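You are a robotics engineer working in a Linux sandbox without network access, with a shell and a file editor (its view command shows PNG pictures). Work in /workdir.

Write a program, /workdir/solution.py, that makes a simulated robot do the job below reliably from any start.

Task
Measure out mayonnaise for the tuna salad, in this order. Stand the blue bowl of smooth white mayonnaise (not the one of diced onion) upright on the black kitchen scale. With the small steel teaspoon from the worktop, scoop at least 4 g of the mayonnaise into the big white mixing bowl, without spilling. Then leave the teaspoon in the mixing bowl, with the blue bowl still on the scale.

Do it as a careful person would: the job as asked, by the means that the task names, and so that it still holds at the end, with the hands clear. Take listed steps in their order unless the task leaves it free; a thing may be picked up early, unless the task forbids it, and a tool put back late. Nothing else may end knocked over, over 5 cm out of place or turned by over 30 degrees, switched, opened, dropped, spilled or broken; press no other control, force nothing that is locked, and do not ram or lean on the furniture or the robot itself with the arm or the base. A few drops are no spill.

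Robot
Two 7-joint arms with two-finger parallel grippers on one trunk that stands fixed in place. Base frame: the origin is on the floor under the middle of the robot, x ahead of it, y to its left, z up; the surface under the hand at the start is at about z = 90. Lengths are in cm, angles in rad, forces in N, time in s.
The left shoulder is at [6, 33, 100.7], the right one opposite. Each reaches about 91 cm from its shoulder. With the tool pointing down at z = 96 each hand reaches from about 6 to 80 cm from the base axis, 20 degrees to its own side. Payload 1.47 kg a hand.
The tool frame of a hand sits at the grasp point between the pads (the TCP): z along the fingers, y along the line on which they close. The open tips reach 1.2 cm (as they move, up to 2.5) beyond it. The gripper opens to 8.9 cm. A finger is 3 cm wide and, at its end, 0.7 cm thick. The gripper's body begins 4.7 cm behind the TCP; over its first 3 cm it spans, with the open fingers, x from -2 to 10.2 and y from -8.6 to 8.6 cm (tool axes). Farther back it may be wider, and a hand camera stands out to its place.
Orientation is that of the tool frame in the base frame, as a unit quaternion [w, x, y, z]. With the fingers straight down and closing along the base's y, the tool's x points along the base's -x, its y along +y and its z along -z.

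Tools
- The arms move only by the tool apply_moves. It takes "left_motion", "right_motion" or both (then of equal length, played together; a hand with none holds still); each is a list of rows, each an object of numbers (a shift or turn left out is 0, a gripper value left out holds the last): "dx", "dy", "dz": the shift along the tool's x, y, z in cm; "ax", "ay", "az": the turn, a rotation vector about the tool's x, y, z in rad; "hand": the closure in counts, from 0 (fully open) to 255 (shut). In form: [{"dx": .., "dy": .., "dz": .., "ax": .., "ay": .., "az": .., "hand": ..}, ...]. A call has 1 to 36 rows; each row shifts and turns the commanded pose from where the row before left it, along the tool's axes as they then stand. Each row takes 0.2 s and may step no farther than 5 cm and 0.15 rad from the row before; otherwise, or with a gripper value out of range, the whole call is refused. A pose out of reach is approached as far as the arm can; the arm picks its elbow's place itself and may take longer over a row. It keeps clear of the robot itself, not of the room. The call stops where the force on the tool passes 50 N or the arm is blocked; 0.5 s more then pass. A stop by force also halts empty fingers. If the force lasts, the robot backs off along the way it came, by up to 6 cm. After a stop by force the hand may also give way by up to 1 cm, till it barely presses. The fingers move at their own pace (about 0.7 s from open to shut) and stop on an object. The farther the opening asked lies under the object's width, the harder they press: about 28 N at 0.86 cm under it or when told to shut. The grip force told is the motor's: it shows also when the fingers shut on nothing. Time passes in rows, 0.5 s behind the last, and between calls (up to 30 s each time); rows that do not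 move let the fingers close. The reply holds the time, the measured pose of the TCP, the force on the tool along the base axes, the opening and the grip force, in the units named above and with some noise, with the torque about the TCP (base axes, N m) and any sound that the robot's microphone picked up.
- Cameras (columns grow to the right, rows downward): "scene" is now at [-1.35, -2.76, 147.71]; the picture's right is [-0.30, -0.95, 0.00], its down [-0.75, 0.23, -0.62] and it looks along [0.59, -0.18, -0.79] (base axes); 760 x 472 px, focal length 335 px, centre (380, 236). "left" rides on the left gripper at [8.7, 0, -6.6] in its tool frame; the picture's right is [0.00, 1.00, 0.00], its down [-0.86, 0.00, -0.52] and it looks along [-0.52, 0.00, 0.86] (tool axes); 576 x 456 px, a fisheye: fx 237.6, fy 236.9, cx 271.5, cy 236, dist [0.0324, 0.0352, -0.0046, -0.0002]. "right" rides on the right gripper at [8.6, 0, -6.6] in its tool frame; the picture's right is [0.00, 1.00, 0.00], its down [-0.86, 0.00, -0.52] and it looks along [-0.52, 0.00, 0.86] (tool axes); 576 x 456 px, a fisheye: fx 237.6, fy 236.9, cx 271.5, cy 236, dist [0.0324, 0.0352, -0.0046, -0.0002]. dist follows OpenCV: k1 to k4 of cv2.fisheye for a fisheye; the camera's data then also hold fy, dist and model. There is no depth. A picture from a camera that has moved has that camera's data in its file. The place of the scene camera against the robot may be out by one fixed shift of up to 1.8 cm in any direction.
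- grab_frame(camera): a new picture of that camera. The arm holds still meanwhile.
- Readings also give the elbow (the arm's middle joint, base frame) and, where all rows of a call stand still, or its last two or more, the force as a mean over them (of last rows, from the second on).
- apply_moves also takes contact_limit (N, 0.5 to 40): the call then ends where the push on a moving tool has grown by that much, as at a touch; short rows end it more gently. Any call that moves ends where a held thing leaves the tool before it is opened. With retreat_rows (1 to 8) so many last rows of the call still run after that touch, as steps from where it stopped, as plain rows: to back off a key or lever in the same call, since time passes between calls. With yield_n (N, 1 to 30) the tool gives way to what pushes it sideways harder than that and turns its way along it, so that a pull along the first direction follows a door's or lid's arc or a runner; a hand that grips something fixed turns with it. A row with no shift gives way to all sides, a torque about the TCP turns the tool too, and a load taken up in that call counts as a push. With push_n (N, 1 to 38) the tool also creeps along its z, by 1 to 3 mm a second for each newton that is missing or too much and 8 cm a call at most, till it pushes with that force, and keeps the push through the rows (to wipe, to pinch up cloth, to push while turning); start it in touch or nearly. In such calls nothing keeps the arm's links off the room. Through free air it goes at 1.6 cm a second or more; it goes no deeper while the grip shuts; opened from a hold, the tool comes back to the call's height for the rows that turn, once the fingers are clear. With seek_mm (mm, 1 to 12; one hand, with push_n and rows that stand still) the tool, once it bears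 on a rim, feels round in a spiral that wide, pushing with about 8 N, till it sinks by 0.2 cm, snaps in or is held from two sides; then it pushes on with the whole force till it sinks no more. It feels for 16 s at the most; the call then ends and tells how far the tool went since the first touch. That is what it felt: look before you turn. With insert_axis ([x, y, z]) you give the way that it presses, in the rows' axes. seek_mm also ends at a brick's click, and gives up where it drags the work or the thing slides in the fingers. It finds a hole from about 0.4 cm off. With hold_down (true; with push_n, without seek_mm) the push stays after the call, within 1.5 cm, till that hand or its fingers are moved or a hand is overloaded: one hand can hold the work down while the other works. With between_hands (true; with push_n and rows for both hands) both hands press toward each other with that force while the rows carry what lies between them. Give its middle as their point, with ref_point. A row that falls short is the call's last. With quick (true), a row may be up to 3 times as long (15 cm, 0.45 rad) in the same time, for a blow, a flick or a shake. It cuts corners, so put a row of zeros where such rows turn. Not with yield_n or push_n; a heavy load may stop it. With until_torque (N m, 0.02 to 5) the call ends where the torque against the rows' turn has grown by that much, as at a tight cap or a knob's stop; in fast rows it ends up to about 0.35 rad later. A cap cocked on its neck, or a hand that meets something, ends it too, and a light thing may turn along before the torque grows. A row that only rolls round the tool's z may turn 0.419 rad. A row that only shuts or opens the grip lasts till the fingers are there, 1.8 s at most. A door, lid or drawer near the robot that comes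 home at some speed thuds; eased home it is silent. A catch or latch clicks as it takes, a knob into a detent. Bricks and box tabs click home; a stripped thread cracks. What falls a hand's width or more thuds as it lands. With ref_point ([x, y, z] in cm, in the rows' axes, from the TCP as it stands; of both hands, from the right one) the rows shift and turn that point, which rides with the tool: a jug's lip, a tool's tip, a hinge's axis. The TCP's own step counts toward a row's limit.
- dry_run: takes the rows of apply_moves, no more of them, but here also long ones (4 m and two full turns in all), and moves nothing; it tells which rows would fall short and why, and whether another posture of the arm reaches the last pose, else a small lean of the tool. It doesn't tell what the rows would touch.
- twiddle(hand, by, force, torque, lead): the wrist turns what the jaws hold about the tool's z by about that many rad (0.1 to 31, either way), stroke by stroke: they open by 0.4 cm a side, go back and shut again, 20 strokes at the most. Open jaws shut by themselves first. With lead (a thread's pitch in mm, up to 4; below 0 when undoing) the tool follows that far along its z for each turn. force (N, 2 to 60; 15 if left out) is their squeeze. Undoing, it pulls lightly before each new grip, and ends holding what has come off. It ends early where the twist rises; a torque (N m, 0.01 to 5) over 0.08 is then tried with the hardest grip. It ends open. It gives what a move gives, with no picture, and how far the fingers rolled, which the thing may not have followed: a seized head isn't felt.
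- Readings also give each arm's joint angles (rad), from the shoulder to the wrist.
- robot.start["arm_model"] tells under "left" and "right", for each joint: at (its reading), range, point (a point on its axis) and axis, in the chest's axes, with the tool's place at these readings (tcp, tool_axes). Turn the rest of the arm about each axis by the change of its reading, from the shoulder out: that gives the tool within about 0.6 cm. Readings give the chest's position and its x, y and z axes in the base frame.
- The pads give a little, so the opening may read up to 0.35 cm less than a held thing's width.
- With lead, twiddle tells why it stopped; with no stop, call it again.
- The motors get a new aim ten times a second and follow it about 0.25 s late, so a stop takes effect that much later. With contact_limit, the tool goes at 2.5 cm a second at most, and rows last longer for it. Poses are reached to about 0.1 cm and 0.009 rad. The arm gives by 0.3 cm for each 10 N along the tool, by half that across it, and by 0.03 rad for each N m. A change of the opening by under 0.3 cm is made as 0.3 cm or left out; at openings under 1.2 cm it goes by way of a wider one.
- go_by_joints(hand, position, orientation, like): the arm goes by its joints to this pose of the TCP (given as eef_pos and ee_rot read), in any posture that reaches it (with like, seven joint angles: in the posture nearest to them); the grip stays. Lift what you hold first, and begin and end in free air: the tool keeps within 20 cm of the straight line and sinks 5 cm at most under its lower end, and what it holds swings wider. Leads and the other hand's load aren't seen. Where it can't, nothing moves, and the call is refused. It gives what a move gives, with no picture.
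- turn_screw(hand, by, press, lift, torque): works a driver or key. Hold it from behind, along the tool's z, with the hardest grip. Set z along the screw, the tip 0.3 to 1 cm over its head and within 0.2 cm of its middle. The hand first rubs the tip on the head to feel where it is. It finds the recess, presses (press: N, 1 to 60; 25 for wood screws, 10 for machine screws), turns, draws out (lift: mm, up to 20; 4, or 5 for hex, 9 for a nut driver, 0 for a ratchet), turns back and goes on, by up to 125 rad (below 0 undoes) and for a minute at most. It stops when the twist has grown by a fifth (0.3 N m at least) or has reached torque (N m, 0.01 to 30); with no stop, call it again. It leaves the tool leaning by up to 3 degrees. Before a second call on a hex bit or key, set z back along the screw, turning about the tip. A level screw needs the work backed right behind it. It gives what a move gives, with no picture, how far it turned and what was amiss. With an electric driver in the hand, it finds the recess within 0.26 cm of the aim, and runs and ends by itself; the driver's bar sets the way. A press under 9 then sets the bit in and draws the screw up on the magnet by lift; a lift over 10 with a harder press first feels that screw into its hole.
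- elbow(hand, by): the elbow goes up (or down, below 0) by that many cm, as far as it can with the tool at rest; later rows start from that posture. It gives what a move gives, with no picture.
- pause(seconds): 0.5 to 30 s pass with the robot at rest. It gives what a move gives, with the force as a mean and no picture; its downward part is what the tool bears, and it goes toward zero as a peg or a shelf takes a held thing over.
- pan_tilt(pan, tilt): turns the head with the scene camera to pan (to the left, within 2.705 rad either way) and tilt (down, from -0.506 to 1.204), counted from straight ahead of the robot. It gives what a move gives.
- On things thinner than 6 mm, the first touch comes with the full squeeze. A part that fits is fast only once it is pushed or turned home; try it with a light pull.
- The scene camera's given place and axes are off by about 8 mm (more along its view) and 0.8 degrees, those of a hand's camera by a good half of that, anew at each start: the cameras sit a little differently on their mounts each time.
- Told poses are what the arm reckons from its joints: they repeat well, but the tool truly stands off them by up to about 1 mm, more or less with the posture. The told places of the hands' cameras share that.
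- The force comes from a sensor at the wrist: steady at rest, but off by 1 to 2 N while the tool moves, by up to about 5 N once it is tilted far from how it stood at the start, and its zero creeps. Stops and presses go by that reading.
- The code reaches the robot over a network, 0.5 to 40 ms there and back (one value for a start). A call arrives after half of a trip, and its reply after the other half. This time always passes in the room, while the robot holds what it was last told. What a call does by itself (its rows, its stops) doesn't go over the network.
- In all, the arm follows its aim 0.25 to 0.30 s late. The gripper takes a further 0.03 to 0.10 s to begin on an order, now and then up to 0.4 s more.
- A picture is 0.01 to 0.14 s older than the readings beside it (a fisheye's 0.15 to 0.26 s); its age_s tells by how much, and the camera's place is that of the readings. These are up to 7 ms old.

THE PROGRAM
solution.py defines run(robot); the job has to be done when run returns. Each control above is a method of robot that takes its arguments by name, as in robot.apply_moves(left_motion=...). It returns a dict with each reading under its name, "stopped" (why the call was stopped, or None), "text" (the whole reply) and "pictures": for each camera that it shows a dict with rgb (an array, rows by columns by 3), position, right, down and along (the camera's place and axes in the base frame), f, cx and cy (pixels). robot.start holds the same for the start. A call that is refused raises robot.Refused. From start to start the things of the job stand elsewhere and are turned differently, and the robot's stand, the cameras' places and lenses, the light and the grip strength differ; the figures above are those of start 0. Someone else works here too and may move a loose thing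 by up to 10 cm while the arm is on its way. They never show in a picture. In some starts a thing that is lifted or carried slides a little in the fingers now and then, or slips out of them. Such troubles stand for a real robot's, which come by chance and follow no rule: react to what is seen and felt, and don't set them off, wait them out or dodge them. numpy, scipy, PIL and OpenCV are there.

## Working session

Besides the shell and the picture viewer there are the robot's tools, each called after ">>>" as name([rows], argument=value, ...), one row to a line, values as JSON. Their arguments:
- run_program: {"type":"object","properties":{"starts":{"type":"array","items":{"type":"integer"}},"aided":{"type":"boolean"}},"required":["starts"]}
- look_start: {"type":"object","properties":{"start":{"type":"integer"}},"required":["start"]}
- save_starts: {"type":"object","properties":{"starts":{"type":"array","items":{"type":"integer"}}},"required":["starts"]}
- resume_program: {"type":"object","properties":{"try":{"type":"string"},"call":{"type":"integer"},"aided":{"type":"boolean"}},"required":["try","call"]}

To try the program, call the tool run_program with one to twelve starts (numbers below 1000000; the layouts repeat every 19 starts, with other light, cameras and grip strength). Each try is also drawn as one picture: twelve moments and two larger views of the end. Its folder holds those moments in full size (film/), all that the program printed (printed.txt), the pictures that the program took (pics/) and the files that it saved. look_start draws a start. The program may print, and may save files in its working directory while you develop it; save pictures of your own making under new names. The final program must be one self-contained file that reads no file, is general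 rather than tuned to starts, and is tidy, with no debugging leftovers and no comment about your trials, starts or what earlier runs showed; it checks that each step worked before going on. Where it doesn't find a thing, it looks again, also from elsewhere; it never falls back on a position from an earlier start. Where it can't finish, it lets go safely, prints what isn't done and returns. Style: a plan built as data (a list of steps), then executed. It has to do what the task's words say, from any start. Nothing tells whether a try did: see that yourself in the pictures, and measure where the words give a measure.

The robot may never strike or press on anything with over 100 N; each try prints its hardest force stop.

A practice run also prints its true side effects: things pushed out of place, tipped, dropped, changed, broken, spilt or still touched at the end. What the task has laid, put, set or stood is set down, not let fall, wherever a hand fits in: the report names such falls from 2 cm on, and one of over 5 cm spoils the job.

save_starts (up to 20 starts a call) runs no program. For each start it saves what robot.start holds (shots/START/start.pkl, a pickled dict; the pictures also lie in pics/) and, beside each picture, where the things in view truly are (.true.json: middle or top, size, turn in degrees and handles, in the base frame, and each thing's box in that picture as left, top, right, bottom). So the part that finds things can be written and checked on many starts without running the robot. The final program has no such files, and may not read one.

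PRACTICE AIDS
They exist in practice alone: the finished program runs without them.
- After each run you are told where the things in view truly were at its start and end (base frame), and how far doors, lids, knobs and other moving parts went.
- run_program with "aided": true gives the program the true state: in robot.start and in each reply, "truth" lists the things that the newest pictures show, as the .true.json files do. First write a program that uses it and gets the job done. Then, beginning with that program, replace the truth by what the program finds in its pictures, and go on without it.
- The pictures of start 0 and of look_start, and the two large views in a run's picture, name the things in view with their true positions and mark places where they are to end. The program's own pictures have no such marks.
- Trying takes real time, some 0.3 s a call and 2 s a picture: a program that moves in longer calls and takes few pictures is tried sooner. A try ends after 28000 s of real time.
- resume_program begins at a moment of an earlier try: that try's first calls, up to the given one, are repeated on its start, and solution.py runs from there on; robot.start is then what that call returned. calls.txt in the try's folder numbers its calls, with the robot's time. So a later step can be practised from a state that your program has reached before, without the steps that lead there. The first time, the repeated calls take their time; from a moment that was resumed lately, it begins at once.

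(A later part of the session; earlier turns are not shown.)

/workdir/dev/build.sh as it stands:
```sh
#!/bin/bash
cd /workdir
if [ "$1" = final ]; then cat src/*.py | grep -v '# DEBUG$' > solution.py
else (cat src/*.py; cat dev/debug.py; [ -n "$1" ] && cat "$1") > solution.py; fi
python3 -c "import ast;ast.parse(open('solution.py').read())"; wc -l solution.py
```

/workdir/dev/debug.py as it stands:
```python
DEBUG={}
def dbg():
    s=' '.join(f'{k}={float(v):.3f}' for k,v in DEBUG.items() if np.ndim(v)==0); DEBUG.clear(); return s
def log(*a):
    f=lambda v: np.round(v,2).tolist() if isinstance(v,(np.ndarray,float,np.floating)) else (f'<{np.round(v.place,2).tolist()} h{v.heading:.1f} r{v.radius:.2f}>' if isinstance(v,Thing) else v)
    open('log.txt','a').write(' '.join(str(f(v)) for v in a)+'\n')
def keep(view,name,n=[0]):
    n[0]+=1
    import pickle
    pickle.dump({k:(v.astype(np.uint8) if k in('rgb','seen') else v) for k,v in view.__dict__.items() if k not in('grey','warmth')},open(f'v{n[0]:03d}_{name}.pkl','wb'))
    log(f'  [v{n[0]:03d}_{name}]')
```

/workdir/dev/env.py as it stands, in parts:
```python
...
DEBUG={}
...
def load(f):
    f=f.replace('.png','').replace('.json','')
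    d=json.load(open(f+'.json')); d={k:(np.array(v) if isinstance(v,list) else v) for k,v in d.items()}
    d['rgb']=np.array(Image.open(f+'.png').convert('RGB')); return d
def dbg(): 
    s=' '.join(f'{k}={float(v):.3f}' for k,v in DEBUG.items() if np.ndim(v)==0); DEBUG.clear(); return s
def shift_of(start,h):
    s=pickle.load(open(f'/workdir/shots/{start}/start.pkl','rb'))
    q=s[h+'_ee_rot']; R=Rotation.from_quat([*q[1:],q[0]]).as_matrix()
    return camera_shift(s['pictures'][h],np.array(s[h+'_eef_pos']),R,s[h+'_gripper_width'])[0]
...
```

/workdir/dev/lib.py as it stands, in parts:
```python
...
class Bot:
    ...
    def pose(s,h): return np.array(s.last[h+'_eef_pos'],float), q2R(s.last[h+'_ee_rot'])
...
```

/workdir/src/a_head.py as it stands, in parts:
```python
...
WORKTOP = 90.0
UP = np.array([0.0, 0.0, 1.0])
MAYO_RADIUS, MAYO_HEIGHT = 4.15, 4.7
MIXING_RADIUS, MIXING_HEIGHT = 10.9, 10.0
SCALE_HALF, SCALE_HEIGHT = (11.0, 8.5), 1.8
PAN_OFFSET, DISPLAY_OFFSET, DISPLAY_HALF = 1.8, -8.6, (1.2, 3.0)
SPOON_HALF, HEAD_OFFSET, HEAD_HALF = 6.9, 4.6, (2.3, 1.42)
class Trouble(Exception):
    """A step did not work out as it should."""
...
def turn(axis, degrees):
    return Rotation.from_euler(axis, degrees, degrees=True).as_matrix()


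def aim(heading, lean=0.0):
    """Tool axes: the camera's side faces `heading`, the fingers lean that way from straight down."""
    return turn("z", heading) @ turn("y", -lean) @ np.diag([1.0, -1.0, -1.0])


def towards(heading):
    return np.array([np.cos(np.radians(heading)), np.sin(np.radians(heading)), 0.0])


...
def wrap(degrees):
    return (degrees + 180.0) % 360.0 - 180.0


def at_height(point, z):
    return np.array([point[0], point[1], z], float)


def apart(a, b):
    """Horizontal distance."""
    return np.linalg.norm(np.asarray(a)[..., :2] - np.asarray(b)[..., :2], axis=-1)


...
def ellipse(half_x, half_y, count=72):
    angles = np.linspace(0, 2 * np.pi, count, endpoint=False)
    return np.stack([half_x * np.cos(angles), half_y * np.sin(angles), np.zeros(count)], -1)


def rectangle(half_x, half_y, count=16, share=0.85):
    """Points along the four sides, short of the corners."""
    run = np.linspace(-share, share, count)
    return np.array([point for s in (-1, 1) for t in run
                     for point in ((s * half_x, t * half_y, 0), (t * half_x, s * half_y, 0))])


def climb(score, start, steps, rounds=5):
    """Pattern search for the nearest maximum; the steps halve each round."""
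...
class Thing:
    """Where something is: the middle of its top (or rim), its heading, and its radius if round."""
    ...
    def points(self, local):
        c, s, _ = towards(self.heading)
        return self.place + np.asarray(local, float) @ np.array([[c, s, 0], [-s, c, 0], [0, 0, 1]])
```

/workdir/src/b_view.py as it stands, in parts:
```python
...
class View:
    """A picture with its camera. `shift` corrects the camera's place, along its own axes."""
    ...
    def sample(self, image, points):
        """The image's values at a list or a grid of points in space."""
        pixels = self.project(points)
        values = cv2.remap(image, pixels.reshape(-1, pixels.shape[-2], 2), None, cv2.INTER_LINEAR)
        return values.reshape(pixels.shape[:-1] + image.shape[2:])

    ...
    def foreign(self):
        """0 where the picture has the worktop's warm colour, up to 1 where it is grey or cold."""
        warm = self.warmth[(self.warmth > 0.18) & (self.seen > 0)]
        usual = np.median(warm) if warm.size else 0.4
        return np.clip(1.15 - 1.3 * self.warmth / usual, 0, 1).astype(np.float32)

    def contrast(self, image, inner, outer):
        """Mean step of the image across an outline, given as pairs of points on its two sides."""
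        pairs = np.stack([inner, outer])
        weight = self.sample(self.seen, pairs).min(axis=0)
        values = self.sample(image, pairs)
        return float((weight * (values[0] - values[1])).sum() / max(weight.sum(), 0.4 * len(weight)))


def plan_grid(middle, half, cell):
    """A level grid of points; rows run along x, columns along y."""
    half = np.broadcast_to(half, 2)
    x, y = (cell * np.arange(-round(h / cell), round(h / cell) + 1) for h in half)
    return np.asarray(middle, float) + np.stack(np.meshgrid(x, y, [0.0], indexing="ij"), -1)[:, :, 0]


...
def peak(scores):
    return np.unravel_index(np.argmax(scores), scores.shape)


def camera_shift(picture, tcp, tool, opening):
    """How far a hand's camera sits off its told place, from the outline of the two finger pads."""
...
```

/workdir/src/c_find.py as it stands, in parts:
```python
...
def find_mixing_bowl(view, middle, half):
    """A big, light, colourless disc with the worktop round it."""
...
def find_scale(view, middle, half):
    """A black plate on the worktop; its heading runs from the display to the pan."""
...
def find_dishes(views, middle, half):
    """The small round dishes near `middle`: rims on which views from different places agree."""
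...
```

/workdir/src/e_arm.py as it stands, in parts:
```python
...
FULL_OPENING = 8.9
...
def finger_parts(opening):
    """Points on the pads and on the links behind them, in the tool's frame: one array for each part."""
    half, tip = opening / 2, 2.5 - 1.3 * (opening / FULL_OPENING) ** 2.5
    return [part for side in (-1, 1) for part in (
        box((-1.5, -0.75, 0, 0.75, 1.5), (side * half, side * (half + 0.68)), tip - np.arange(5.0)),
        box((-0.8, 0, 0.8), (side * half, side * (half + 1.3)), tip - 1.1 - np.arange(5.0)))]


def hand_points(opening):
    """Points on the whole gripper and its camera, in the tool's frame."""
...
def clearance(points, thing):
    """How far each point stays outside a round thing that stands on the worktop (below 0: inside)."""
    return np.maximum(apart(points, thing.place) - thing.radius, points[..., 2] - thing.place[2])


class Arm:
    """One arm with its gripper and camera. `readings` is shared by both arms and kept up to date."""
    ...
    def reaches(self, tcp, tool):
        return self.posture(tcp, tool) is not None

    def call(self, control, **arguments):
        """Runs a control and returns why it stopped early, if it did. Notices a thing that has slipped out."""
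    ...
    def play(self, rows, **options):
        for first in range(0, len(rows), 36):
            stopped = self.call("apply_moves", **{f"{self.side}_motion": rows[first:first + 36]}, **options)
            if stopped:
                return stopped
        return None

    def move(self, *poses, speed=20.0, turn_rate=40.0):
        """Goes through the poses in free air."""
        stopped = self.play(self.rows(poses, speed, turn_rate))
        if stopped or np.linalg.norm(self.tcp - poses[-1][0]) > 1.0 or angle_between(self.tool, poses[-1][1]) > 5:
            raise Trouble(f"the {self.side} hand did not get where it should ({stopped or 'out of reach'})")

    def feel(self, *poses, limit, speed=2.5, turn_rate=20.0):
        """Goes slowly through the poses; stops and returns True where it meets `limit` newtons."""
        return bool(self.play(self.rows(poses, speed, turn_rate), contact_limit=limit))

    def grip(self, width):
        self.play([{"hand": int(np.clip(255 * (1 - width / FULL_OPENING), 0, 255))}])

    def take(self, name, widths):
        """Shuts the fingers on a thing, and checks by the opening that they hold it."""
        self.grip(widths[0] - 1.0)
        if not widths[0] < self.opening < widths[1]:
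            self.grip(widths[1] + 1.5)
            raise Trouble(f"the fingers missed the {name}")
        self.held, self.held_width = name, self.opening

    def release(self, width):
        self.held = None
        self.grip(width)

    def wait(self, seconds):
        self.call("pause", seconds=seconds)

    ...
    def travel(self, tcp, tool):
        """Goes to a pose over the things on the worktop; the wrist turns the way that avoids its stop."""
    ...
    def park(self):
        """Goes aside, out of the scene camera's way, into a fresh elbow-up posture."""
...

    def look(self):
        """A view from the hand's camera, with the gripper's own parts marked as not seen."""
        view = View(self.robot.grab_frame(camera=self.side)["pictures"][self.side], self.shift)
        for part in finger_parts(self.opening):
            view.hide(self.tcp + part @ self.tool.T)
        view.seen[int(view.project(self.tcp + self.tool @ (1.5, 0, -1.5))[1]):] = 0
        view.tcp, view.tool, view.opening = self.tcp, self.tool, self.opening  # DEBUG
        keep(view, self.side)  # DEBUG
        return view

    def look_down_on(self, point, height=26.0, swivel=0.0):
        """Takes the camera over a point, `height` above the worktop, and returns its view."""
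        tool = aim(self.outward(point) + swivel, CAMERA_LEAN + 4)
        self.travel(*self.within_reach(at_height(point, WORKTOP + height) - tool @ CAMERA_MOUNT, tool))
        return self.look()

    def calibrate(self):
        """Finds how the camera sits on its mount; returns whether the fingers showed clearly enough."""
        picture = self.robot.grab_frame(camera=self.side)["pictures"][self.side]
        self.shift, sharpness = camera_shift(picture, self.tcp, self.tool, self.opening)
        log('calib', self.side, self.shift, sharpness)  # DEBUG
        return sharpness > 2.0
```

>>> run_program(starts=[11], aided=true)

```text
start 11: the program ran to its end; ended at 97 s after 84 calls; force stops 0; side effects: none; picture: runs/007_start11/film.png
truly, at the start (base frame, cm): mayonnaise bowl middle [69.4, -3.5, 92.3], turned -90.0 degrees; kitchen scale pan top [45.8, 6.0, 91.8], turned -90.0 degrees; teaspoon middle [40.2, 22.0, 90.7], turned -7.0 degrees; mixing bowl middle [46.0, -18.0, 95.0], turned -90.0 degrees; kitchen scale middle [44.0, 6.0, 90.9], turned -90.0 degrees; kitchen scale tare button middle [35.4, 0.5, 91.9], slid to -0.0 (shut 0.0, open 0.2); gherkin piece middle [62.9, 9.1, 92.9], turned -108.0 degrees; gherkin bowl middle [63.5, 9.3, 92.0], turned -90.0 degrees; gherkin piece middle [64.5, 8.1, 92.6], turned -119.0 degrees; anchovy fillet middle [61.5, 0.9, 91.2], turned -91.0 degrees; anchovy fillet middle [62.4, 2.6, 91.4], turned -90.0 degrees; anchovy dish middle [62.9, 1.5, 91.1], turned -90.0 degrees; anchovy fillet middle [62.9, 0.9, 91.2], turned -93.0 degrees; anchovy fillet middle [63.4, 2.8, 91.1], turned -90.0 degrees; anchovy fillet middle [63.3, 1.8, 91.3], turned -88.0 degrees; chilli sauce dish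 middle [69.2, 9.4, 95.7], turned -90.0 degrees
truly, at the end (base frame, cm): mayonnaise bowl middle [69.4, -3.5, 92.3], turned -90.0 degrees; kitchen scale pan top [45.8, 6.0, 91.8], turned -90.0 degrees; teaspoon middle [40.2, 22.0, 90.7], turned -7.0 degrees; mixing bowl middle [46.0, -18.0, 95.0], turned -90.0 degrees; kitchen scale middle [44.0, 6.0, 90.9], turned -90.0 degrees; kitchen scale tare button middle [35.4, 0.5, 91.9], slid to -0.0 (shut 0.0, open 0.2); anchovy fillet middle [60.1, 2.5, 91.3], turned -97.0 degrees; gherkin piece middle [61.9, 7.9, 92.2], turned -56.0 degrees; gherkin piece middle [61.3, 10.1, 92.7], turned 34.0 degrees; anchovy fillet middle [61.5, 0.9, 91.2], turned -91.0 degrees; gherkin piece middle [62.7, 7.1, 92.9], turned -19.0 degrees; gherkin piece middle [61.4, 9.2, 92.0], turned -87.0 degrees; anchovy fillet middle [62.4, 2.6, 91.4], turned -90.0 degrees; gherkin piece middle [63.1, 7.8, 92.8], turned -129.0 degrees; gherkin piece middle [62.9, 9.1, 92.9], turned -108.0 degrees; gherkin piece middle [62.2, 10.6, 92.7], turned 126.0 degrees
truly, parts that move: kitchen scale tare button slides from 0 (shut) to 2 (open) mm: -0 at the start, -0 to -0 on the way, -0 at the end
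{'stopped': None, 'text': 'left hand would fall short: row 13, 14, 15, 16, 17, 18, 19, 20 (row 13: the arm is stretched; short by 1.1 cm and 0.017 rad; no clear posture reaches the last pose from here)', 'left hand would fall short': 'row 13, 14, 15, 16, 17, 18, 19, 20 (row 13: the arm is stretched; short by 1.1 cm and 0.017 rad; no clear posture reaches the last pose from here)', 'pictures': {}}
{'stopped': None, 'text': 'every row is in reach', 'every row is in reach': '', 'pictures': {}}
bottom [ 46.14 -18.02  93.41] [-0.2, -0.2, 0.4]
scale [48.7   3.02 94.22] [0.1, 0.1, 0.3]
```

```bash
cd /workdir
cat >> dev/env.py <<'EOF'
def loadv(f):
    d=pickle.load(open(f,'rb')); v=View.__new__(View); v.__dict__.update(d)
    v.rgb=v.rgb.astype(np.float32); v.seen=v.seen.astype(np.float32); v.grey=v.rgb.mean(axis=2); v.warmth=(v.rgb[...,0]-v.rgb[...,2])/(3*v.grey+20); return v
def log(*a): print(*[np.round(v,2).tolist() if isinstance(v,(np.ndarray,float)) else v for v in a])
def keep(*a): pass
def tile(ims,cols,out='tmp/m.png'):
    ims=[np.clip(i,0,255).astype(np.uint8) for i in ims]; ims=[np.dstack([i]*3) if i.ndim==2 else i for i in ims]
    h=max(i.shape[0] for i in ims)+2; w=max(i.shape[1] for i in ims)+2
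    W=np.zeros((h*((len(ims)+cols-1)//cols),w*cols,3),np.uint8)
    for k,i in enumerate(ims): W[(k//cols)*h:(k//cols)*h+i.shape[0],(k%cols)*w:(k%cols)*w+i.shape[1]]=i
    Image.fromarray(W).save(out)
EOF
grep calib runs/007_start11/log.txt; python3 -c "
exec(open('dev/env.py').read())
ims=[]
for f in sorted(glob.glob('runs/007_start11/v*_left.pkl')):
    v=loadv(f); ims.append(v.sample(v.rgb,plan_grid((35.4,6,91.8),(2,4),0.04))[::-1,::-1])
sh=shift_of(11,'left')
for n in (20,24,27,30,32,35,38):
    v=View(load(f'runs/004_start11/pics/0{n}_left'),sh); ims.append(v.sample(v.rgb,plan_grid((35.4,6,91.8),(2,4),0.04))[::-1,::-1])
tile(ims,6)"
```

```text
calib left [0.09, -0.18, -0.13] 4.09
calib right [0.5, 0.42, 0.74] 4.23
calib left [0.3, -0.28, -0.16] 3.59
calib right [0.39, 0.23, 0.65] 4.09
```

View /workdir/tmp/m.png

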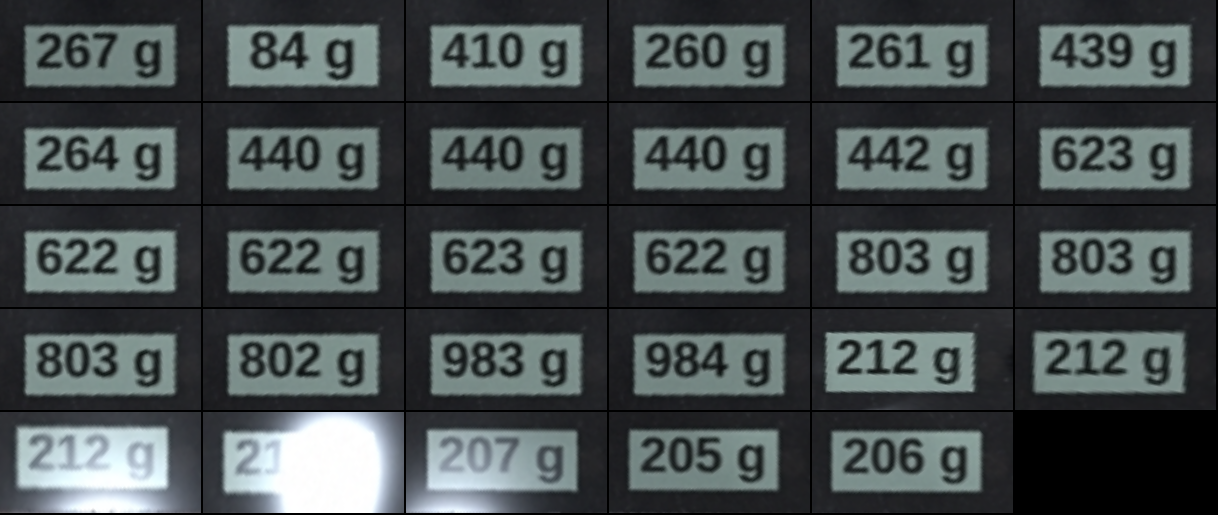

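```bash
cd /workdir; cat > src/d_read.py <<'EOF'
# ---------------------------------------------------------------------------- reading the scale

DIGIT_PITCH, DIGIT_CELL = 1.11, 0.155
# The display's digits 0 to 9: ink from 0 to 9 in ten rows of seven cells.
DIGITS = (
)


def standardised(values):
    values = values - values.mean(axis=-1, keepdims=True)
    return values / (np.linalg.norm(values, axis=-1, keepdims=True) + 1e-9)


def display_picture(view, scale, cell):
    """The scale's display, upright and cut to its frame."""
    light = np.log(view.rgb[..., 1] + 10)

    def frame(pose, local):
        return Thing(at_height(pose, scale.place[2]), pose[2]).points(local * pose[3])

    def fit(band):
        inner, outer = (rectangle(*np.add(DISPLAY_HALF, side * band)) for side in (-1, 1))
        return lambda pose: view.contrast(light, frame(pose, inner), frame(pose, outer))

    rough = max((np.r_[place[:2], scale.heading, 1.0] for place in
                 scale.points(plan_grid((DISPLAY_OFFSET, 0, 0), 1.2, 0.2)).reshape(-1, 3)), key=fit(0.2))
    best, _ = climb(fit(0.09), rough, [0.1, 0.1, 1.5, 0.02], 3)
    return view.sample(view.grey, frame(best, plan_grid(np.zeros(3), DISPLAY_HALF, cell)))[::-1, ::-1]


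def digit_ink(picture, cell, middle):
    """Ten rows of seven cells round `middle`, given as cm (down, right) from the display's middle."""
    rows, columns = np.meshgrid(np.arange(10) - 4.5, np.arange(7) - 3.0, indexing="ij")
    where = [(offset + steps * DIGIT_CELL) / cell + (size - 1) / 2
             for offset, steps, size in zip(middle, (rows, columns), picture.shape)]
    return -ndimage.map_coordinates(picture, where, order=1, mode="nearest").ravel()


def read_scale(view, scale):
    """The grams shown, or None if the display cannot be made out in this view."""
    cell = 0.04
    picture = cv2.GaussianBlur(display_picture(view, scale, cell), (0, 0), 1.2)
    patterns = standardised(np.array([[int(ink) for ink in digit.replace(" ", "")] for digit in DIGITS], float))
    for count in (3, 2):
        matches = []
        for index in range(count):
            right = (index - (count - 1) / 2) * DIGIT_PITCH - 0.89
            inks = [digit_ink(picture, cell, (-0.2 + down, right + aside))
                    for down, aside in product((-0.06, 0, 0.06), repeat=2)]
            matches.append((standardised(np.array(inks)) @ patterns.T).max(axis=0))
        ranked = np.sort(matches, axis=1)
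        DEBUG.update({f'best{count}': ranked[:, -1].min(), f'gap{count}': (ranked[:, -1] - ranked[:, -2]).min()})  # DEBUG
        if ranked[:, -1].min() > 0.85 and (ranked[:, -1] - ranked[:, -2]).min() > 0.05:
            return int("".join(str(digit) for digit in np.argmax(matches, axis=1)))
    return None


EOF
cat > dev/t5.py <<'EOF'
exec(open('dev/env.py').read())
V=[loadv(f) for f in sorted(glob.glob('runs/007_start11/v*_left.pkl'))]
sh=shift_of(11,'left')
V+=[View(load(f'runs/004_start11/pics/0{n}_left'),sh) for n in (20,24,27,30,32,35,38,41,17)]
lab='267 84 410 260 261 439 264 440 440 440 442 623 622 622 623 622 803 803 803 802 983 984 212 212 - - - 205 206 - -'.split()
sc=Thing(np.array([44,6,91.8]),0)
if not DIGITS:
    acc={str(d):[] for d in range(10)}
    for v,l in zip(V,lab):
        if l=='-': continue
        p=cv2.GaussianBlur(display_picture(v,sc,0.04),(0,0),1.2)
        for i,c in enumerate(l): acc[c].append(standardised(digit_ink(p,0.04,(-0.2,(i-(len(l)-1)/2)*DIGIT_PITCH-0.89))))
    out=''
    for d in range(10):
        m=np.mean(acc[str(d)],0); m=np.round(9*(m-m.min())/np.ptp(m)).astype(int).reshape(10,7)
        out+='    "'+' '.join(''.join(map(str,r)) for r in m)+'",\n'
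    print(out)
    s=open('src/d_read.py').read().replace('DIGITS = (\n','DIGITS = (\n'+out); open('src/d_read.py','w').write(s)
else:
    for v,l in zip(V,lab): print(l,read_scale(v,sc),dbg())
EOF
python3 dev/t5.py; python3 dev/t5.py | awk 'NR<4 || NR>19'
```

```text
    "0145310 2798951 4952682 6820593 6820494 6820494 6930593 4952782 1798951 0144310",
    "0134200 1589510 3658510 1138510 0038510 0038510 0038500 1148511 3789874 2333332",
    "0245410 2788861 4741693 1101683 0014861 0158620 1585100 4872111 6988874 2334331",
    "0245310 3888961 5731682 1101682 0158840 0146861 1211594 6731694 4888972 0244420",
    "0002430 0017961 0158961 0375761 1652761 5722761 7867985 4545874 0002761 0001320",
    "2444430 4987661 5841110 5854410 5988972 3432694 1100495 5732694 4888861 1244410",
    "0135420 1688871 3852452 5833310 6977862 6952594 5830495 4852584 1688862 0134310",
    "3555552 5777993 1112772 0005830 0038610 0169300 0287100 0496000 0494000 0132000",
    "1245410 3787871 5941693 5841682 2787850 4865772 7820495 6830595 4876872 1355420",
    "0134310 2788851 5942682 6820594 5941694 3787894 1233584 3532682 3888851 0245310",

267 267 best3=0.988 gap3=0.150
84 84 best3=0.231 gap3=0.008 best2=0.879 gap2=0.197
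410 410 best3=0.988 gap3=0.185
802 802 best3=0.978 gap3=0.163
983 983 best3=0.987 gap3=0.169
984 984 best3=0.985 gap3=0.163
212 212 best3=0.988 gap3=0.314
212 212 best3=0.984 gap3=0.290
- None best3=0.748 gap3=0.007 best2=0.141 gap2=0.007
- None best3=0.224 gap3=0.001 best2=-0.001 gap2=0.010
- None best3=0.736 gap3=0.031 best2=0.258 gap2=0.010
205 205 best3=0.982 gap3=0.176
206 206 best3=0.972 gap3=0.160
- None best3=0.228 gap3=0.012 best2=0.256 gap2=0.009
- 212 best3=0.978 gap3=0.292
```

```bash
cd /workdir; python3 - <<'EOF'
s=open('src/e_arm.py').read()
s=s.replace('''        view = View(self.robot.grab_frame(camera=self.side)["pictures"][self.side], self.shift)
''','''        view = View(self.picture(), self.shift)
''')
s=s.replace('''    def look(self):''','''    def picture(self):
        self.wait(0.5)
        return self.robot.grab_frame(camera=self.side)["pictures"][self.side]

    def look(self):''')
s=s.replace('''        picture = self.robot.grab_frame(camera=self.side)["pictures"][self.side]
        self.shift, sharpness = camera_shift(picture,''','''        self.shift, sharpness = camera_shift(self.picture(),''')
open('src/e_arm.py','w').write(s)
EOF
cat > src/f_kitchen.py <<'EOF'
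# ---------------------------------------------------------------------------- what the robot knows

BLUE_BOWL, MIXING_BOWL, SCALE, SPOON = "blue bowl", "mixing bowl", "scale", "teaspoon"
SEARCH_MIDDLE, SEARCH_HALF = np.array([54.0, 0.0, WORKTOP]), (34.0, 50.0)


class Kitchen:
    """The two arms, where each thing was last seen, and how far the weighing has got."""

    def __init__(self, robot):
        self.robot = robot
        readings = dict(robot.start)
        self.spoon_arm, self.bowl_arm = Arm(robot, readings, "left"), Arm(robot, readings, "right")
        self.arms = (self.spoon_arm, self.bowl_arm)
        self.things = {}
        self.spoon_hold = None
        self.full_weight = None
        self.taken = 0
        self.spoon_loaded = False
        self.spoonfuls = 0

    def on_scale(self, point, margin=0.0):
        scale = self.things.get(SCALE)
        return scale is not None and all(abs((point - scale.place) @ towards(scale.heading + side)) < half + margin
                                         for side, half in zip((0, 90), SCALE_HALF))

    def ground(self, point):
        """The height of the worktop or the scale under a point."""
        return WORKTOP + SCALE_HEIGHT * self.on_scale(point)

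    def spot(self, name, view, near, half):
        """Looks for a thing in one view and remembers it if it is there."""
        if name == SCALE:
            thing = find_scale(view, near, half)
        elif name == MIXING_BOWL:
            thing = find_mixing_bowl(view, near, half)
        else:
            finder, height = (find_mayonnaise, MAYO_HEIGHT) if name == BLUE_BOWL else (find_spoon, 0.0)
            thing = finder(view, at_height(near, self.ground(near) + height), half)
            if thing and self.ground(thing.place) != self.ground(near):
                thing = finder(view, at_height(thing.place, self.ground(thing.place) + height), 4.0)
        log('spot', name, thing, dbg())  # DEBUG
        if thing:
            self.things[name] = thing
        return thing

    def overview(self, pan=0.0):
        self.bowl_arm.call("pan_tilt", pan=pan, tilt=0.85)
        return View(self.robot.grab_frame(camera="scene")["pictures"]["scene"])

    def guesses(self, name):
        """Places to look for a thing: where it was, where the scene camera shows it, then all over."""
        if name in self.things:
            yield self.things[name].place
        for arm in self.arms:
            if not arm.held:
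                arm.park()
        for pan in (0.0, 0.45, -0.45):
            if self.spot(name, self.overview(pan), SEARCH_MIDDLE, SEARCH_HALF):
                yield self.things[name].place
        for y, x in product((25, 0, -25), (-12, 12)):
            yield SEARCH_MIDDLE + (x, y, 0)

    def locate(self, name, arm, height=26.0):
        """Finds a thing from above with a hand's camera; returns it and the view."""
        for guess in self.guesses(name):
            for _ in range(2):
                view = arm.look_down_on(guess, height)
                thing = self.spot(name, view, guess, 14.0)
                if not thing:
                    break
                if apart(thing.place, guess) < 6:
                    return thing, view
                guess = thing.place
        raise Trouble(f"the {name} was not found")

    def confirm(self, name, arm, tolerance):
        """Looks again from where the hand is; the thing has to be about where it was."""
        before = self.things[name]
        view = arm.look()
        thing = self.spot(name, view, before.place, 2.0) or self.spot(name, view, before.place, 12.0)
        if not thing or apart(thing.place, before.place) > tolerance or abs(wrap(thing.heading - before.heading)) > 12:
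            raise Trouble(f"the {name} is no longer where it was")
        return thing


def survey(kitchen):
    for arm in kitchen.arms:
        arm.park()
        if not arm.calibrate():
            arm.look_down_on(arm.shoulder + (45, 0, 0))
            arm.calibrate()
            arm.park()
    view = kitchen.overview()
    for name in (SCALE, MIXING_BOWL, BLUE_BOWL, SPOON):
        if not kitchen.spot(name, view, SEARCH_MIDDLE, SEARCH_HALF):
            kitchen.locate(name, kitchen.spoon_arm if name == SPOON else kitchen.bowl_arm)


def all_found(kitchen):
    return len(kitchen.things) == 4


EOF
cat > src/g_bowl.py <<'EOF'
# ---------------------------------------------------------------------------- the blue bowl

BOWL_LEAN = 30.0
BOWL_LIFT = SCALE_HEIGHT + 0.7


def way_out(heading):
    """The hand's shift for each cm of height, as it comes to the bowl and leaves with it."""
    return UP - 0.27 * towards(heading)


def bowl_grasp(bowl, heading):
    tool = aim(heading, BOWL_LEAN)
    return bowl.place + 0.25 * tool[:, 2], tool


def best_bowl_heading(arm, bowl, others):
    """The heading at which both fingers go down beside the bowl with most room from its neighbours."""
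    def crowding(heading):
        tcp, tool = bowl_grasp(bowl, heading)
        swept = tcp + hand_points(FULL_OPENING) @ tool.T + np.arange(0, 4, 0.25)[:, None, None] * way_out(heading)
        return (sum(max(0.0, 0.6 - clearance(swept, other).min()) ** 2 for other in others)
                + 1e-5 * wrap(heading - arm.outward(bowl.place)) ** 2)

    for heading in sorted(arm.outward(bowl.place) + np.arange(-90, 91, 2), key=crowding):
        tcp, tool = bowl_grasp(bowl, heading)
        if arm.reaches(tcp, tool) and arm.reaches(tcp + 4.5 * way_out(heading), tool):
            log('heading', heading, crowding(heading))  # DEBUG
            return heading
    raise Trouble("the blue bowl is out of reach")


def carrying_way(bowl, grasp, start, goal, others):
    """Shifts of the held bowl from `start` to `goal`: low, and over bare worktop where there is a way."""
    tcp, tool = grasp
    body = np.vstack([bowl.place + ellipse(radius, radius, 16) - depth * UP
                      for radius, depth in ((2.3, MAYO_HEIGHT), (3.2, 3.5), (3.8, 2.2), (MAYO_RADIUS, 0.5))])
    carried = np.vstack([body, tcp + hand_points(8.3) @ tool.T])

    def laid_out(corner):
        shifts = np.vstack([np.linspace(start, corner, 9), np.linspace(corner, goal, 13)[1:]])
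        points = carried + shifts[:, None]
        overhang = np.zeros(len(shifts))
        rise = np.zeros(len(shifts))
        for other in others:
            within = apart(points, other.place) < other.radius + (0.8 if other.radius > 8 else -0.1)
            rise = np.maximum(rise, np.where(within, other.place[2] + 0.5 - points[..., 2], 0).max(axis=1))
            overhang += np.clip(other.radius + 3.5 - apart(bowl.place + shifts, other.place), 0, 3.5)
        shifts[:, 2] += ndimage.maximum_filter1d(rise, 3)
        lengths = apart(shifts[1:], shifts[:-1])
        return (lengths * (1 + 1.5 * overhang[1:] + 3 * rise[1:])).sum(), shifts

    corners = plan_grid((2 * start + goal) / 3, 12.0, 1.5).reshape(-1, 3)
    return min((laid_out(corner) for corner in corners), key=lambda way: way[0])[1]


def grip_bowl(kitchen):
    """Takes the blue bowl across its rim; returns the hand's heading and the dishes round it."""
    arm = kitchen.bowl_arm
    arm.grip(FULL_OPENING)
    bowl, view = kitchen.locate(BLUE_BOWL, arm)
    views = [view] + [arm.look_down_on(bowl.place + 11 * towards(arm.outward(bowl.place) + side)) for side in (-125, 125)]
    others = [dish for dish in find_dishes(views, bowl.place, 14.0) if apart(dish.place, bowl.place) > MAYO_RADIUS
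              and clearance(at_height(dish.place, WORKTOP), kitchen.things[MIXING_BOWL]) > 0]
    for d in others: log('   dish', d.place - at_height(bowl.place, 90), d.radius, d.heading)  # DEBUG
    others.append(kitchen.things[MIXING_BOWL])
    heading = best_bowl_heading(arm, bowl, others)
    tcp, tool = bowl_grasp(bowl, heading)
    arm.travel(tcp + 4.5 * way_out(heading), tool)
    tcp, tool = bowl_grasp(kitchen.confirm(BLUE_BOWL, arm, 1.5), heading)
    try:
        if arm.feel((tcp + 3.5 * way_out(heading), tool), (tcp, tool), limit=4) and arm.tcp[2] > tcp[2] + 0.6:
            raise Trouble("a finger met something beside the blue bowl")
        kitchen.confirm(BLUE_BOWL, arm, 0.8)
        arm.take(BLUE_BOWL, (7.7, 8.7))
    except Trouble:
        arm.move((arm.tcp + 4.5 * way_out(heading), tool), speed=5.0)
        raise
    return heading, others


def stand_bowl_on_scale(kitchen):
    arm = kitchen.bowl_arm
    kitchen.locate(MIXING_BOWL, arm, 32.0)
    kitchen.locate(SCALE, arm)
    heading, others = grip_bowl(kitchen)
    bowl, tcp, tool = kitchen.things[BLUE_BOWL], arm.tcp, aim(heading, BOWL_LEAN)
    lift = max(0.7, WORKTOP + BOWL_LIFT + MAYO_HEIGHT - bowl.place[2])
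    arm.move((tcp + lift * way_out(heading), tool), speed=3.0)
    for _ in range(3):
        scale = kitchen.things[SCALE]
        goal = at_height(scale.points((PAN_OFFSET, 0, 0)) - bowl.place, lift)
        if apart(arm.tcp - tcp, goal) < 1.5:
            break
        way = carrying_way(bowl, (tcp, tool), at_height(arm.tcp - tcp, lift), goal, others)
        log('way', way[::2].round(1))  # DEBUG
        arm.move(*[(tcp + shift, tool) for shift in way], speed=10.0)
        kitchen.spot(SCALE, arm.look(), scale.place, 12.0)
    set_bowl_down(arm)


def set_bowl_down(arm):
    arm.feel((at_height(arm.tcp, WORKTOP + MAYO_HEIGHT - 1.0), arm.tool), limit=3.5, speed=1.0)
    arm.release(FULL_OPENING)
    arm.move((arm.tcp - 5 * arm.tool[:, 2] + UP, arm.tool), speed=6.0)


def bowl_stands_on_scale(kitchen):
    """Seen from above: a level blue rim over the pan, and a weight on the display."""
    arm = kitchen.bowl_arm
    scale, view = kitchen.locate(SCALE, arm)
    pan = scale.points((PAN_OFFSET, 0, 0))
    bowl = kitchen.spot(BLUE_BOWL, view, pan, 10.0)
    log('weight', read_scale(view, scale), dbg())  # DEBUG
    arm.park()
    return bowl is not None and apart(bowl.place, pan) < 3.0


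EOF
cat > src/h_spoon.py <<'EOF'
# ---------------------------------------------------------------------------- the teaspoon

SPOON_LEAN, SPOON_GRIP, SPOON_OPENING = 45.0, -4.7, 2.6


class Surroundings:
    """A plan of the worktop round the spoon: how far each place is from other things and from the edge."""

    def __init__(self, view, spoon):
        self.cell = 0.5
        self.grid = plan_grid(at_height(spoon.place, WORKTOP), 30.0, self.cell)
        seen = view.sample(view.seen, self.grid) > 0.9
        bare = (view.sample(view.foreign(), self.grid) < 0.65) & seen
        for point in spoon.points(np.linspace((-7, 0, 0), (6, 0, 0), 14)):
            bare |= apart(self.grid, point) < 2.2
        bare = ndimage.binary_opening(ndimage.binary_closing(bare), iterations=2)
        worktop = np.zeros(bare.shape, np.uint8)
        cv2.fillConvexPoly(worktop, cv2.convexHull(cv2.findNonZero(bare.astype(np.uint8))), 1)
        occupied = ndimage.binary_opening((worktop > 0) & seen & ~bare, iterations=2)
        self.from_things = ndimage.distance_transform_edt(~occupied) * self.cell
        self.from_anything = ndimage.distance_transform_edt(bare) * self.cell

    def room_at(self, points):
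        cells = (points - self.grid[0, 0])[..., :2] / self.cell
        return ndimage.map_coordinates(self.from_things, cells.T, order=1, mode="nearest").min()

    def free_spot(self, near):
        """The nearest place where the spoon can be turned right round."""
        return self.grid[peak(np.minimum(self.from_anything, 10.5) - 0.1 * apart(self.grid, near))]


def spoon_grasp(spoon, along, lean, flip=0.0):
    """The pose in which the pads' lowest corners are just off the ground, either side of the handle."""
    tool = aim(spoon.heading + flip, lean)
    lowest = (np.vstack(finger_parts(0.8)) @ tool.T)[:, 2].min()
    return spoon.points((along, 0, -0.8 + 0.08 - lowest)), tool


def pinch_spoon(kitchen, along, lean, flip=0.0):
    arm = kitchen.spoon_arm
    arm.grip(SPOON_OPENING)
    tcp, tool = spoon_grasp(kitchen.things[SPOON], along, lean, flip)
    arm.travel(tcp + 3.5 * UP, tool)
    tcp, tool = spoon_grasp(kitchen.confirm(SPOON, arm, 2.0), along, lean, flip)
    if arm.feel((tcp + 2 * UP, tool), (tcp, tool), limit=4) and arm.tcp[2] > tcp[2] + 0.4:
        raise Trouble("a finger met something beside the teaspoon")
    kitchen.confirm(SPOON, arm, 0.8)
    arm.take(SPOON, (0.35, 1.2))


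def can_take_for_scooping(arm, spoon, surroundings):
    tcp, tool = spoon_grasp(spoon, SPOON_GRIP, SPOON_LEAN)
    return (abs(wrap(spoon.heading - arm.outward(spoon.place))) < 100
            and surroundings.room_at(spoon.points([(-4, 0, 0), (-7, 0, 0)])) > 3.3
            and surroundings.room_at(spoon.points([(-11, 0, 0), (-15, 0, 0)])) > 5.0
            and arm.reaches(tcp, tool))


def turn_spoon(kitchen, surroundings):
    """Lays the spoon on a free spot with its handle toward the arm."""
    arm, spoon = kitchen.spoon_arm, kitchen.things[SPOON]
    flips = (0, 180) if abs(wrap(spoon.heading - arm.outward(spoon.place))) < 135 else (180, 0)
    grasps = [(-1.5, lean, flip) for lean in (0, 10, -10, 20, -20) for flip in flips]
    grasp = next((g for g in grasps if arm.reaches(spoon_grasp(spoon, *g)[0] + 3.5 * UP, spoon_grasp(spoon, *g)[1])), None)
    if grasp is None:
        raise Trouble("the teaspoon is out of reach")
    spot = surroundings.free_spot(spoon.place)
    laid = Thing(spot + 0.8 * UP, arm.outward(spot) - (45 if grasp[2] else 20))
    log('turn spoon', grasp, laid)  # DEBUG
    pinch_spoon(kitchen, *grasp)
    tcp, tool = spoon_grasp(laid, *grasp)
    raised = (arm.tcp[2] - tcp[2] + 1.2) * UP
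    wrist = [wrap(heading + grasp[2] - arm.outward(spot)) for heading in (spoon.heading, laid.heading)]
    turning = [spoon_grasp(Thing(laid.place + raised, laid.heading + angle - wrist[1]), *grasp)
               for angle in np.linspace(*wrist, 5)]
    arm.move((arm.tcp + 1.2 * UP, arm.tool), *turning, speed=8.0)
    lay_spoon_down(arm, tcp[2])


def lay_spoon_down(arm, height):
    arm.feel((at_height(arm.tcp, height), arm.tool), limit=2.5, speed=1.5)
    arm.release(SPOON_OPENING)
    arm.move((arm.tcp - 4 * arm.tool[:, 2], arm.tool), speed=5.0)


def take_spoon(kitchen):
    """Takes the spoon by the end of its handle, the fingers slanting along it as a hand would."""
    arm = kitchen.spoon_arm
    arm.grip(FULL_OPENING)
    spoon, view = kitchen.locate(SPOON, arm)
    surroundings = Surroundings(view, spoon)
    if not can_take_for_scooping(arm, spoon, surroundings):
        turn_spoon(kitchen, surroundings)
        kitchen.things[SPOON] = Thing(arm.tcp)
        kitchen.locate(SPOON, arm)
    pinch_spoon(kitchen, SPOON_GRIP, SPOON_LEAN)
    spoon = kitchen.things[SPOON]
    head = arm.tool.T @ (spoon.points((HEAD_OFFSET, 0, -0.3)) - arm.tcp) * (1, 0, 1)
    kitchen.spoon_hold = Hold(head, SPOON_LEAN)
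    log('head', head)  # DEBUG
    arm.look()  # DEBUG
    arm.move((arm.tcp + 8.5 * UP, arm.tool), speed=8.0)


@dataclass
class Hold:
    """How the spoon sits in the hand: its head in the tool's frame, and the lean at which it is level."""
    head: np.ndarray
    lean: float

    def pose(self, head_place, heading, dip=0.0, spin=0.0):
        """The tool's pose for the head at a place, dipped from level, and spun round the tool's axis."""
        tool = aim(heading, self.lean - dip) @ turn("z", spin)
        return head_place - tool @ self.head, tool


EOF
cat > src/i_scoop.py <<'EOF'
# ---------------------------------------------------------------------------- scooping

GRAMS_WANTED = 4
GRAMS_SPARE = 4  # for the film that stays on the spoon and the display's rounding
MIXING_FLOOR = WORKTOP + 1.0
CARRY_HEIGHT = WORKTOP + MIXING_HEIGHT + 2.4
# The spoon's head through the blue bowl: cm forward of its middle, cm over its rim, degrees of dip.
SCOOP_STROKE = ((-1.4, 0.5, 55), (-1.3, -1.7, 55), (0.3, -2.0, 30), (0.5, -0.6, 15), (0.4, 1.8, 0))


def scooping_heading(kitchen):
    return kitchen.spoon_arm.outward(kitchen.things[BLUE_BOWL].place) - 22


def weigh(kitchen):
    """Reads the scale with the spoon held level over the blue bowl; None if no view shows the digits."""
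    arm = kitchen.spoon_arm
    for swivel, height in ((0, 1.8), (-25, 1.8), (-25, 6.0), (10, 6.0), (-45, 3.0)):
        arm.move(kitchen.spoon_hold.pose(kitchen.things[BLUE_BOWL].place + height * UP,
                                         scooping_heading(kitchen) + swivel), speed=10.0)
        arm.wait(1.0)
        view = arm.look()
        kitchen.spot(SCALE, view, kitchen.things[SCALE].place, 3.0)
        grams = read_scale(view, kitchen.things[SCALE])
        log('weight', grams, dbg())  # DEBUG
        if grams is not None:
            return grams
    return None


def fill_spoon(kitchen):
    arm, hold = kitchen.spoon_arm, kitchen.spoon_hold
    heading = scooping_heading(kitchen)
    beside = kitchen.things[BLUE_BOWL].place - 6 * towards(heading)
    arm.move(hold.pose(at_height(beside, max(beside[2] + 2.5, (arm.tcp + arm.tool @ hold.head)[2])), heading), speed=15.0)
    bowl = kitchen.confirm(BLUE_BOWL, arm, 3.0)
    if kitchen.full_weight is None:
        kitchen.full_weight = weigh(kitchen)
    stroke = [hold.pose(bowl.place + forward * towards(heading) + over * UP, heading, dip)
              for forward, over, dip in SCOOP_STROKE]
    arm.move((stroke[0][0] + 2.5 * UP, stroke[0][1]), speed=12.0)
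    kitchen.spoon_loaded = True
    if arm.feel(*stroke, limit=4, speed=2.0, turn_rate=17.0):
        arm.move((arm.tcp + 4.5 * UP, arm.tool), stroke[-1], speed=3.0, turn_rate=17.0)
    arm.wait(1.5)
    grams = weigh(kitchen)
    if None not in (grams, kitchen.full_weight):
        kitchen.taken = kitchen.full_weight - grams


def tipping_poses(arm, hold, mixing):
    """From level to upright over the mixing bowl, by a half turn of the wrist that the arm can make."""
    outward = arm.outward(mixing.place)
    for short, swivel, way in product((2.5, 4.0), (0, -20, 20), (1, -1)):
        spot = mixing.place - short * towards(outward)
        poses = [hold.pose(at_height(spot, CARRY_HEIGHT - 4.2 * share), outward + swivel, -8 * share, way * 180 * share)
                 for share in np.linspace(0, 1, 10)]
        if "every row is in reach" in arm.robot.dry_run(**{f"{arm.side}_motion": arm.rows(poses, 40.0, 60.0)})["text"]:
            log('tipping', short, swivel, way)  # DEBUG
            return poses
    raise Trouble("the mixing bowl is out of reach")


def empty_spoon(kitchen):
    arm, hold = kitchen.spoon_arm, kitchen.spoon_hold
    head = arm.tcp + arm.tool @ hold.head
    poses = tipping_poses(arm, hold, kitchen.things[MIXING_BOWL])
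    arm.move((arm.tcp + (CARRY_HEIGHT - head[2]) * UP, arm.tool), poses[0], speed=10.0)
    kitchen.confirm(MIXING_BOWL, arm, 1.5)
    arm.move(*poses[1:], speed=10.0)
    arm.wait(3.0)
    up, down = ({axis: float(value) for axis, value in zip(("dx", "dy", "dz"), arm.tool.T @ UP * rise)} for rise in (7, -7))
    for _ in range(2):
        arm.play([up, down] * 4 + [{}] * 4, quick=True)
    arm.look()
    arm.move(*poses[-2::-1], speed=10.0)
    arm.look()
    kitchen.spoon_loaded = False
    kitchen.spoonfuls += 1


def scoop_mayonnaise(kitchen):
    if not kitchen.spoon_arm.held:
        take_spoon(kitchen)
    if not kitchen.spoon_loaded:
        fill_spoon(kitchen)
    empty_spoon(kitchen)


def enough_scooped(kitchen):
    return not kitchen.spoon_loaded and kitchen.taken >= GRAMS_WANTED + GRAMS_SPARE


def leave_spoon(kitchen):
    """Rests the spoon's tip on the mixing bowl's floor, its handle close over the wall, and lets go."""
    arm, hold = kitchen.spoon_arm, kitchen.spoon_hold
    mixing = kitchen.confirm(MIXING_BOWL, arm, 12.0)
    heading = arm.outward(mixing.place)
    tcp, tool = hold.pose(at_height(mixing.place + 2.2 * towards(heading), MIXING_FLOOR + 0.8), heading, 26.0)
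    arm.move((tcp + 6 * UP - 1.5 * towards(heading), tool), (tcp + 2.0 * UP, tool), speed=8.0)
    lay_spoon_down(arm, tcp[2])
    arm.look()
    arm.park()


EOF
cat > src/z_plan.py <<'EOF'
# ---------------------------------------------------------------------------- the plan

@dataclass
class Step:
    goal: str
    action: object
    check: object
    attempts: int


PLAN = [
    Step("find the scale, both bowls and the teaspoon", survey, all_found, 2),
    Step("stand the blue bowl on the scale", stand_bowl_on_scale, bowl_stands_on_scale, 6),
    Step("scoop the mayonnaise into the mixing bowl", scoop_mayonnaise, enough_scooped, 6),
    Step("leave the teaspoon in the mixing bowl", leave_spoon, lambda kitchen: True, 3),
]


def carry_out(step, kitchen):
    for _ in range(step.attempts):
        try:
            step.action(kitchen)
            if step.check(kitchen):
                return True
        except Trouble as trouble:
            print(f"{step.goal}: {trouble}")
            log('TROUBLE', trouble)  # DEBUG
            kitchen.robot.grab_frame(camera='scene')  # DEBUG
            if 'not found' in str(trouble): return False  # DEBUG
    return False


def run(robot):
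    kitchen = Kitchen(robot)
    for index, step in enumerate(PLAN):
        if not carry_out(step, kitchen):
            print("Not done: " + "; ".join(rest.goal for rest in PLAN[index:]))
            return
    print(f"Done: by the scale, {kitchen.taken} g went out of the blue bowl in {kitchen.spoonfuls} spoonful(s).")
EOF
dev/build.sh
```

```text
1146 solution.py
```

>>> run_program(starts=[11,0])

```text
start 11: the program ran to its end; ended at 177 s after 157 calls; force stops 0; side effects: none; picture: runs/008_start11/film.png
truly, at the start (base frame, cm): mayonnaise bowl middle [69.4, -3.5, 92.3], turned -90.0 degrees; kitchen scale pan top [45.8, 6.0, 91.8], turned -90.0 degrees; teaspoon middle [40.2, 22.0, 90.7], turned -7.0 degrees; mixing bowl middle [46.0, -18.0, 95.0], turned -90.0 degrees; kitchen scale middle [44.0, 6.0, 90.9], turned -90.0 degrees; kitchen scale tare button middle [35.4, 0.5, 91.9], slid to -0.0 (shut 0.0, open 0.2); gherkin piece middle [62.9, 9.1, 92.9], turned -108.0 degrees; gherkin bowl middle [63.5, 9.3, 92.0], turned -90.0 degrees; gherkin piece middle [64.5, 8.1, 92.6], turned -119.0 degrees; anchovy fillet middle [61.5, 0.9, 91.2], turned -91.0 degrees; anchovy fillet middle [62.4, 2.6, 91.4], turned -90.0 degrees; anchovy dish middle [62.9, 1.5, 91.1], turned -90.0 degrees; anchovy fillet middle [62.9, 0.9, 91.2], turned -93.0 degrees; anchovy fillet middle [63.4, 2.8, 91.1], turned -90.0 degrees; anchovy fillet middle [63.3, 1.8, 91.3], turned -88.0 degrees; chilli sauce dish middle [69.2, 9.4, 95.7], turned -90.0 degrees
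truly, at the end (base frame, cm): mayonnaise bowl middle [69.4, -3.5, 92.3], turned -90.0 degrees; kitchen scale pan top [45.8, 6.0, 91.8], turned -90.0 degrees; teaspoon middle [40.2, 22.0, 90.7], turned -7.0 degrees; mixing bowl middle [46.0, -18.0, 95.0], turned -90.0 degrees; anchovy fillet middle [63.6, 0.2, 90.9], turned -93.0 degrees; mint bowl middle [71.3, -11.4, 92.0], turned -90.0 degrees; anchovy fillet middle [63.4, 0.6, 91.4], turned -90.0 degrees; anchovy fillet middle [62.9, 0.9, 91.2], turned -93.0 degrees; anchovy fillet middle [62.1, -0.6, 90.7], turned -98.0 degrees; anchovy dish middle [62.9, 1.5, 91.1], turned -90.0 degrees; anchovy fillet middle [63.3, 1.8, 91.3], turned -88.0 degrees; anchovy fillet middle [61.5, 0.9, 91.2], turned -91.0 degrees; onion bowl middle [70.1, 5.3, 92.3], turned -90.0 degrees; anchovy fillet middle [63.7, 3.3, 91.0], turned -86.0 degrees; anchovy fillet middle [63.4, 2.8, 91.1], turned -90.0 degrees; anchovy fillet middle [62.4, 2.6, 91.4], turned -90.0 degrees
truly, parts that move: kitchen scale tare button slides from 0 (shut) to 2 (open) mm: -0 at the start, -0 to -0 on the way, -0 at the end
stand the blue bowl on the scale: the blue bowl is no longer where it was
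stand the blue bowl on the scale: the blue bowl is no longer where it was
stand the blue bowl on the scale: the blue bowl is no longer where it was
stand the blue bowl on the scale: the blue bowl is no longer where it was
stand the blue bowl on the scale: the blue bowl is no longer where it was
stand the blue bowl on the scale: the blue bowl is no longer where it was
Not done: stand the blue bowl on the scale; scoop the mayonnaise into the mixing bowl; leave the teaspoon in the mixing bowl

start 0: the program ran to its end; ended at 179 s after 157 calls; force stops 0; side effects: none; picture: runs/008_start0/film.png
truly, at the start (base frame, cm): mayonnaise bowl middle [69.4, -8.5, 92.3], turned -90.0 degrees; kitchen scale pan top [45.8, 1.0, 91.8], turned -90.0 degrees; teaspoon middle [51.2, 20.6, 90.7], turned 62.0 degrees; mixing bowl middle [46.0, -23.0, 95.0], turned -90.0 degrees; kitchen scale tare button middle [35.4, -4.5, 91.9], slid to -0.0 (shut 0.0, open 0.2); kitchen scale middle [44.0, 1.0, 90.9], turned -90.0 degrees
truly, at the end (base frame, cm): mayonnaise bowl middle [69.4, -8.5, 92.3], turned -90.0 degrees; kitchen scale pan top [45.8, 1.0, 91.8], turned -90.0 degrees; teaspoon middle [51.2, 20.6, 90.7], turned 62.0 degrees; mixing bowl middle [46.0, -23.0, 95.0], turned -90.0 degrees; anchovy fillet middle [63.6, -4.8, 90.9], turned -93.0 degrees; mint bowl middle [71.3, -16.4, 92.0], turned -90.0 degrees; anchovy fillet middle [63.4, -4.4, 91.4], turned -90.0 degrees; anchovy fillet middle [62.9, -4.1, 91.2], turned -93.0 degrees; anchovy fillet middle [62.1, -5.6, 90.7], turned -98.0 degrees; anchovy dish middle [62.9, -3.5, 91.1], turned -90.0 degrees; anchovy fillet middle [63.3, -3.2, 91.3], turned -88.0 degrees; onion bowl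 middle [70.1, 0.3, 92.3], turned -90.0 degrees; anchovy fillet middle [61.5, -4.1, 91.2], turned -91.0 degrees; anchovy fillet middle [63.7, -1.7, 91.0], turned -86.0 degrees; anchovy fillet middle [63.4, -2.2, 91.1], turned -90.0 degrees; anchovy fillet middle [62.4, -2.4, 91.4], turned -90.0 degrees
truly, parts that move: kitchen scale tare button slides from 0 (shut) to 2 (open) mm: -0 at the start, -0 to -0 on the way, -0 at the end
stand the blue bowl on the scale: the blue bowl is no longer where it was
stand the blue bowl on the scale: the blue bowl is no longer where it was
stand the blue bowl on the scale: the blue bowl is no longer where it was
stand the blue bowl on the scale: the blue bowl is no longer where it was
stand the blue bowl on the scale: the blue bowl is no longer where it was
stand the blue bowl on the scale: the blue bowl is no longer where it was
Not done: stand the blue bowl on the scale; scoop the mayonnaise into the mixing bowl; leave the teaspoon in the mixing bowl
```

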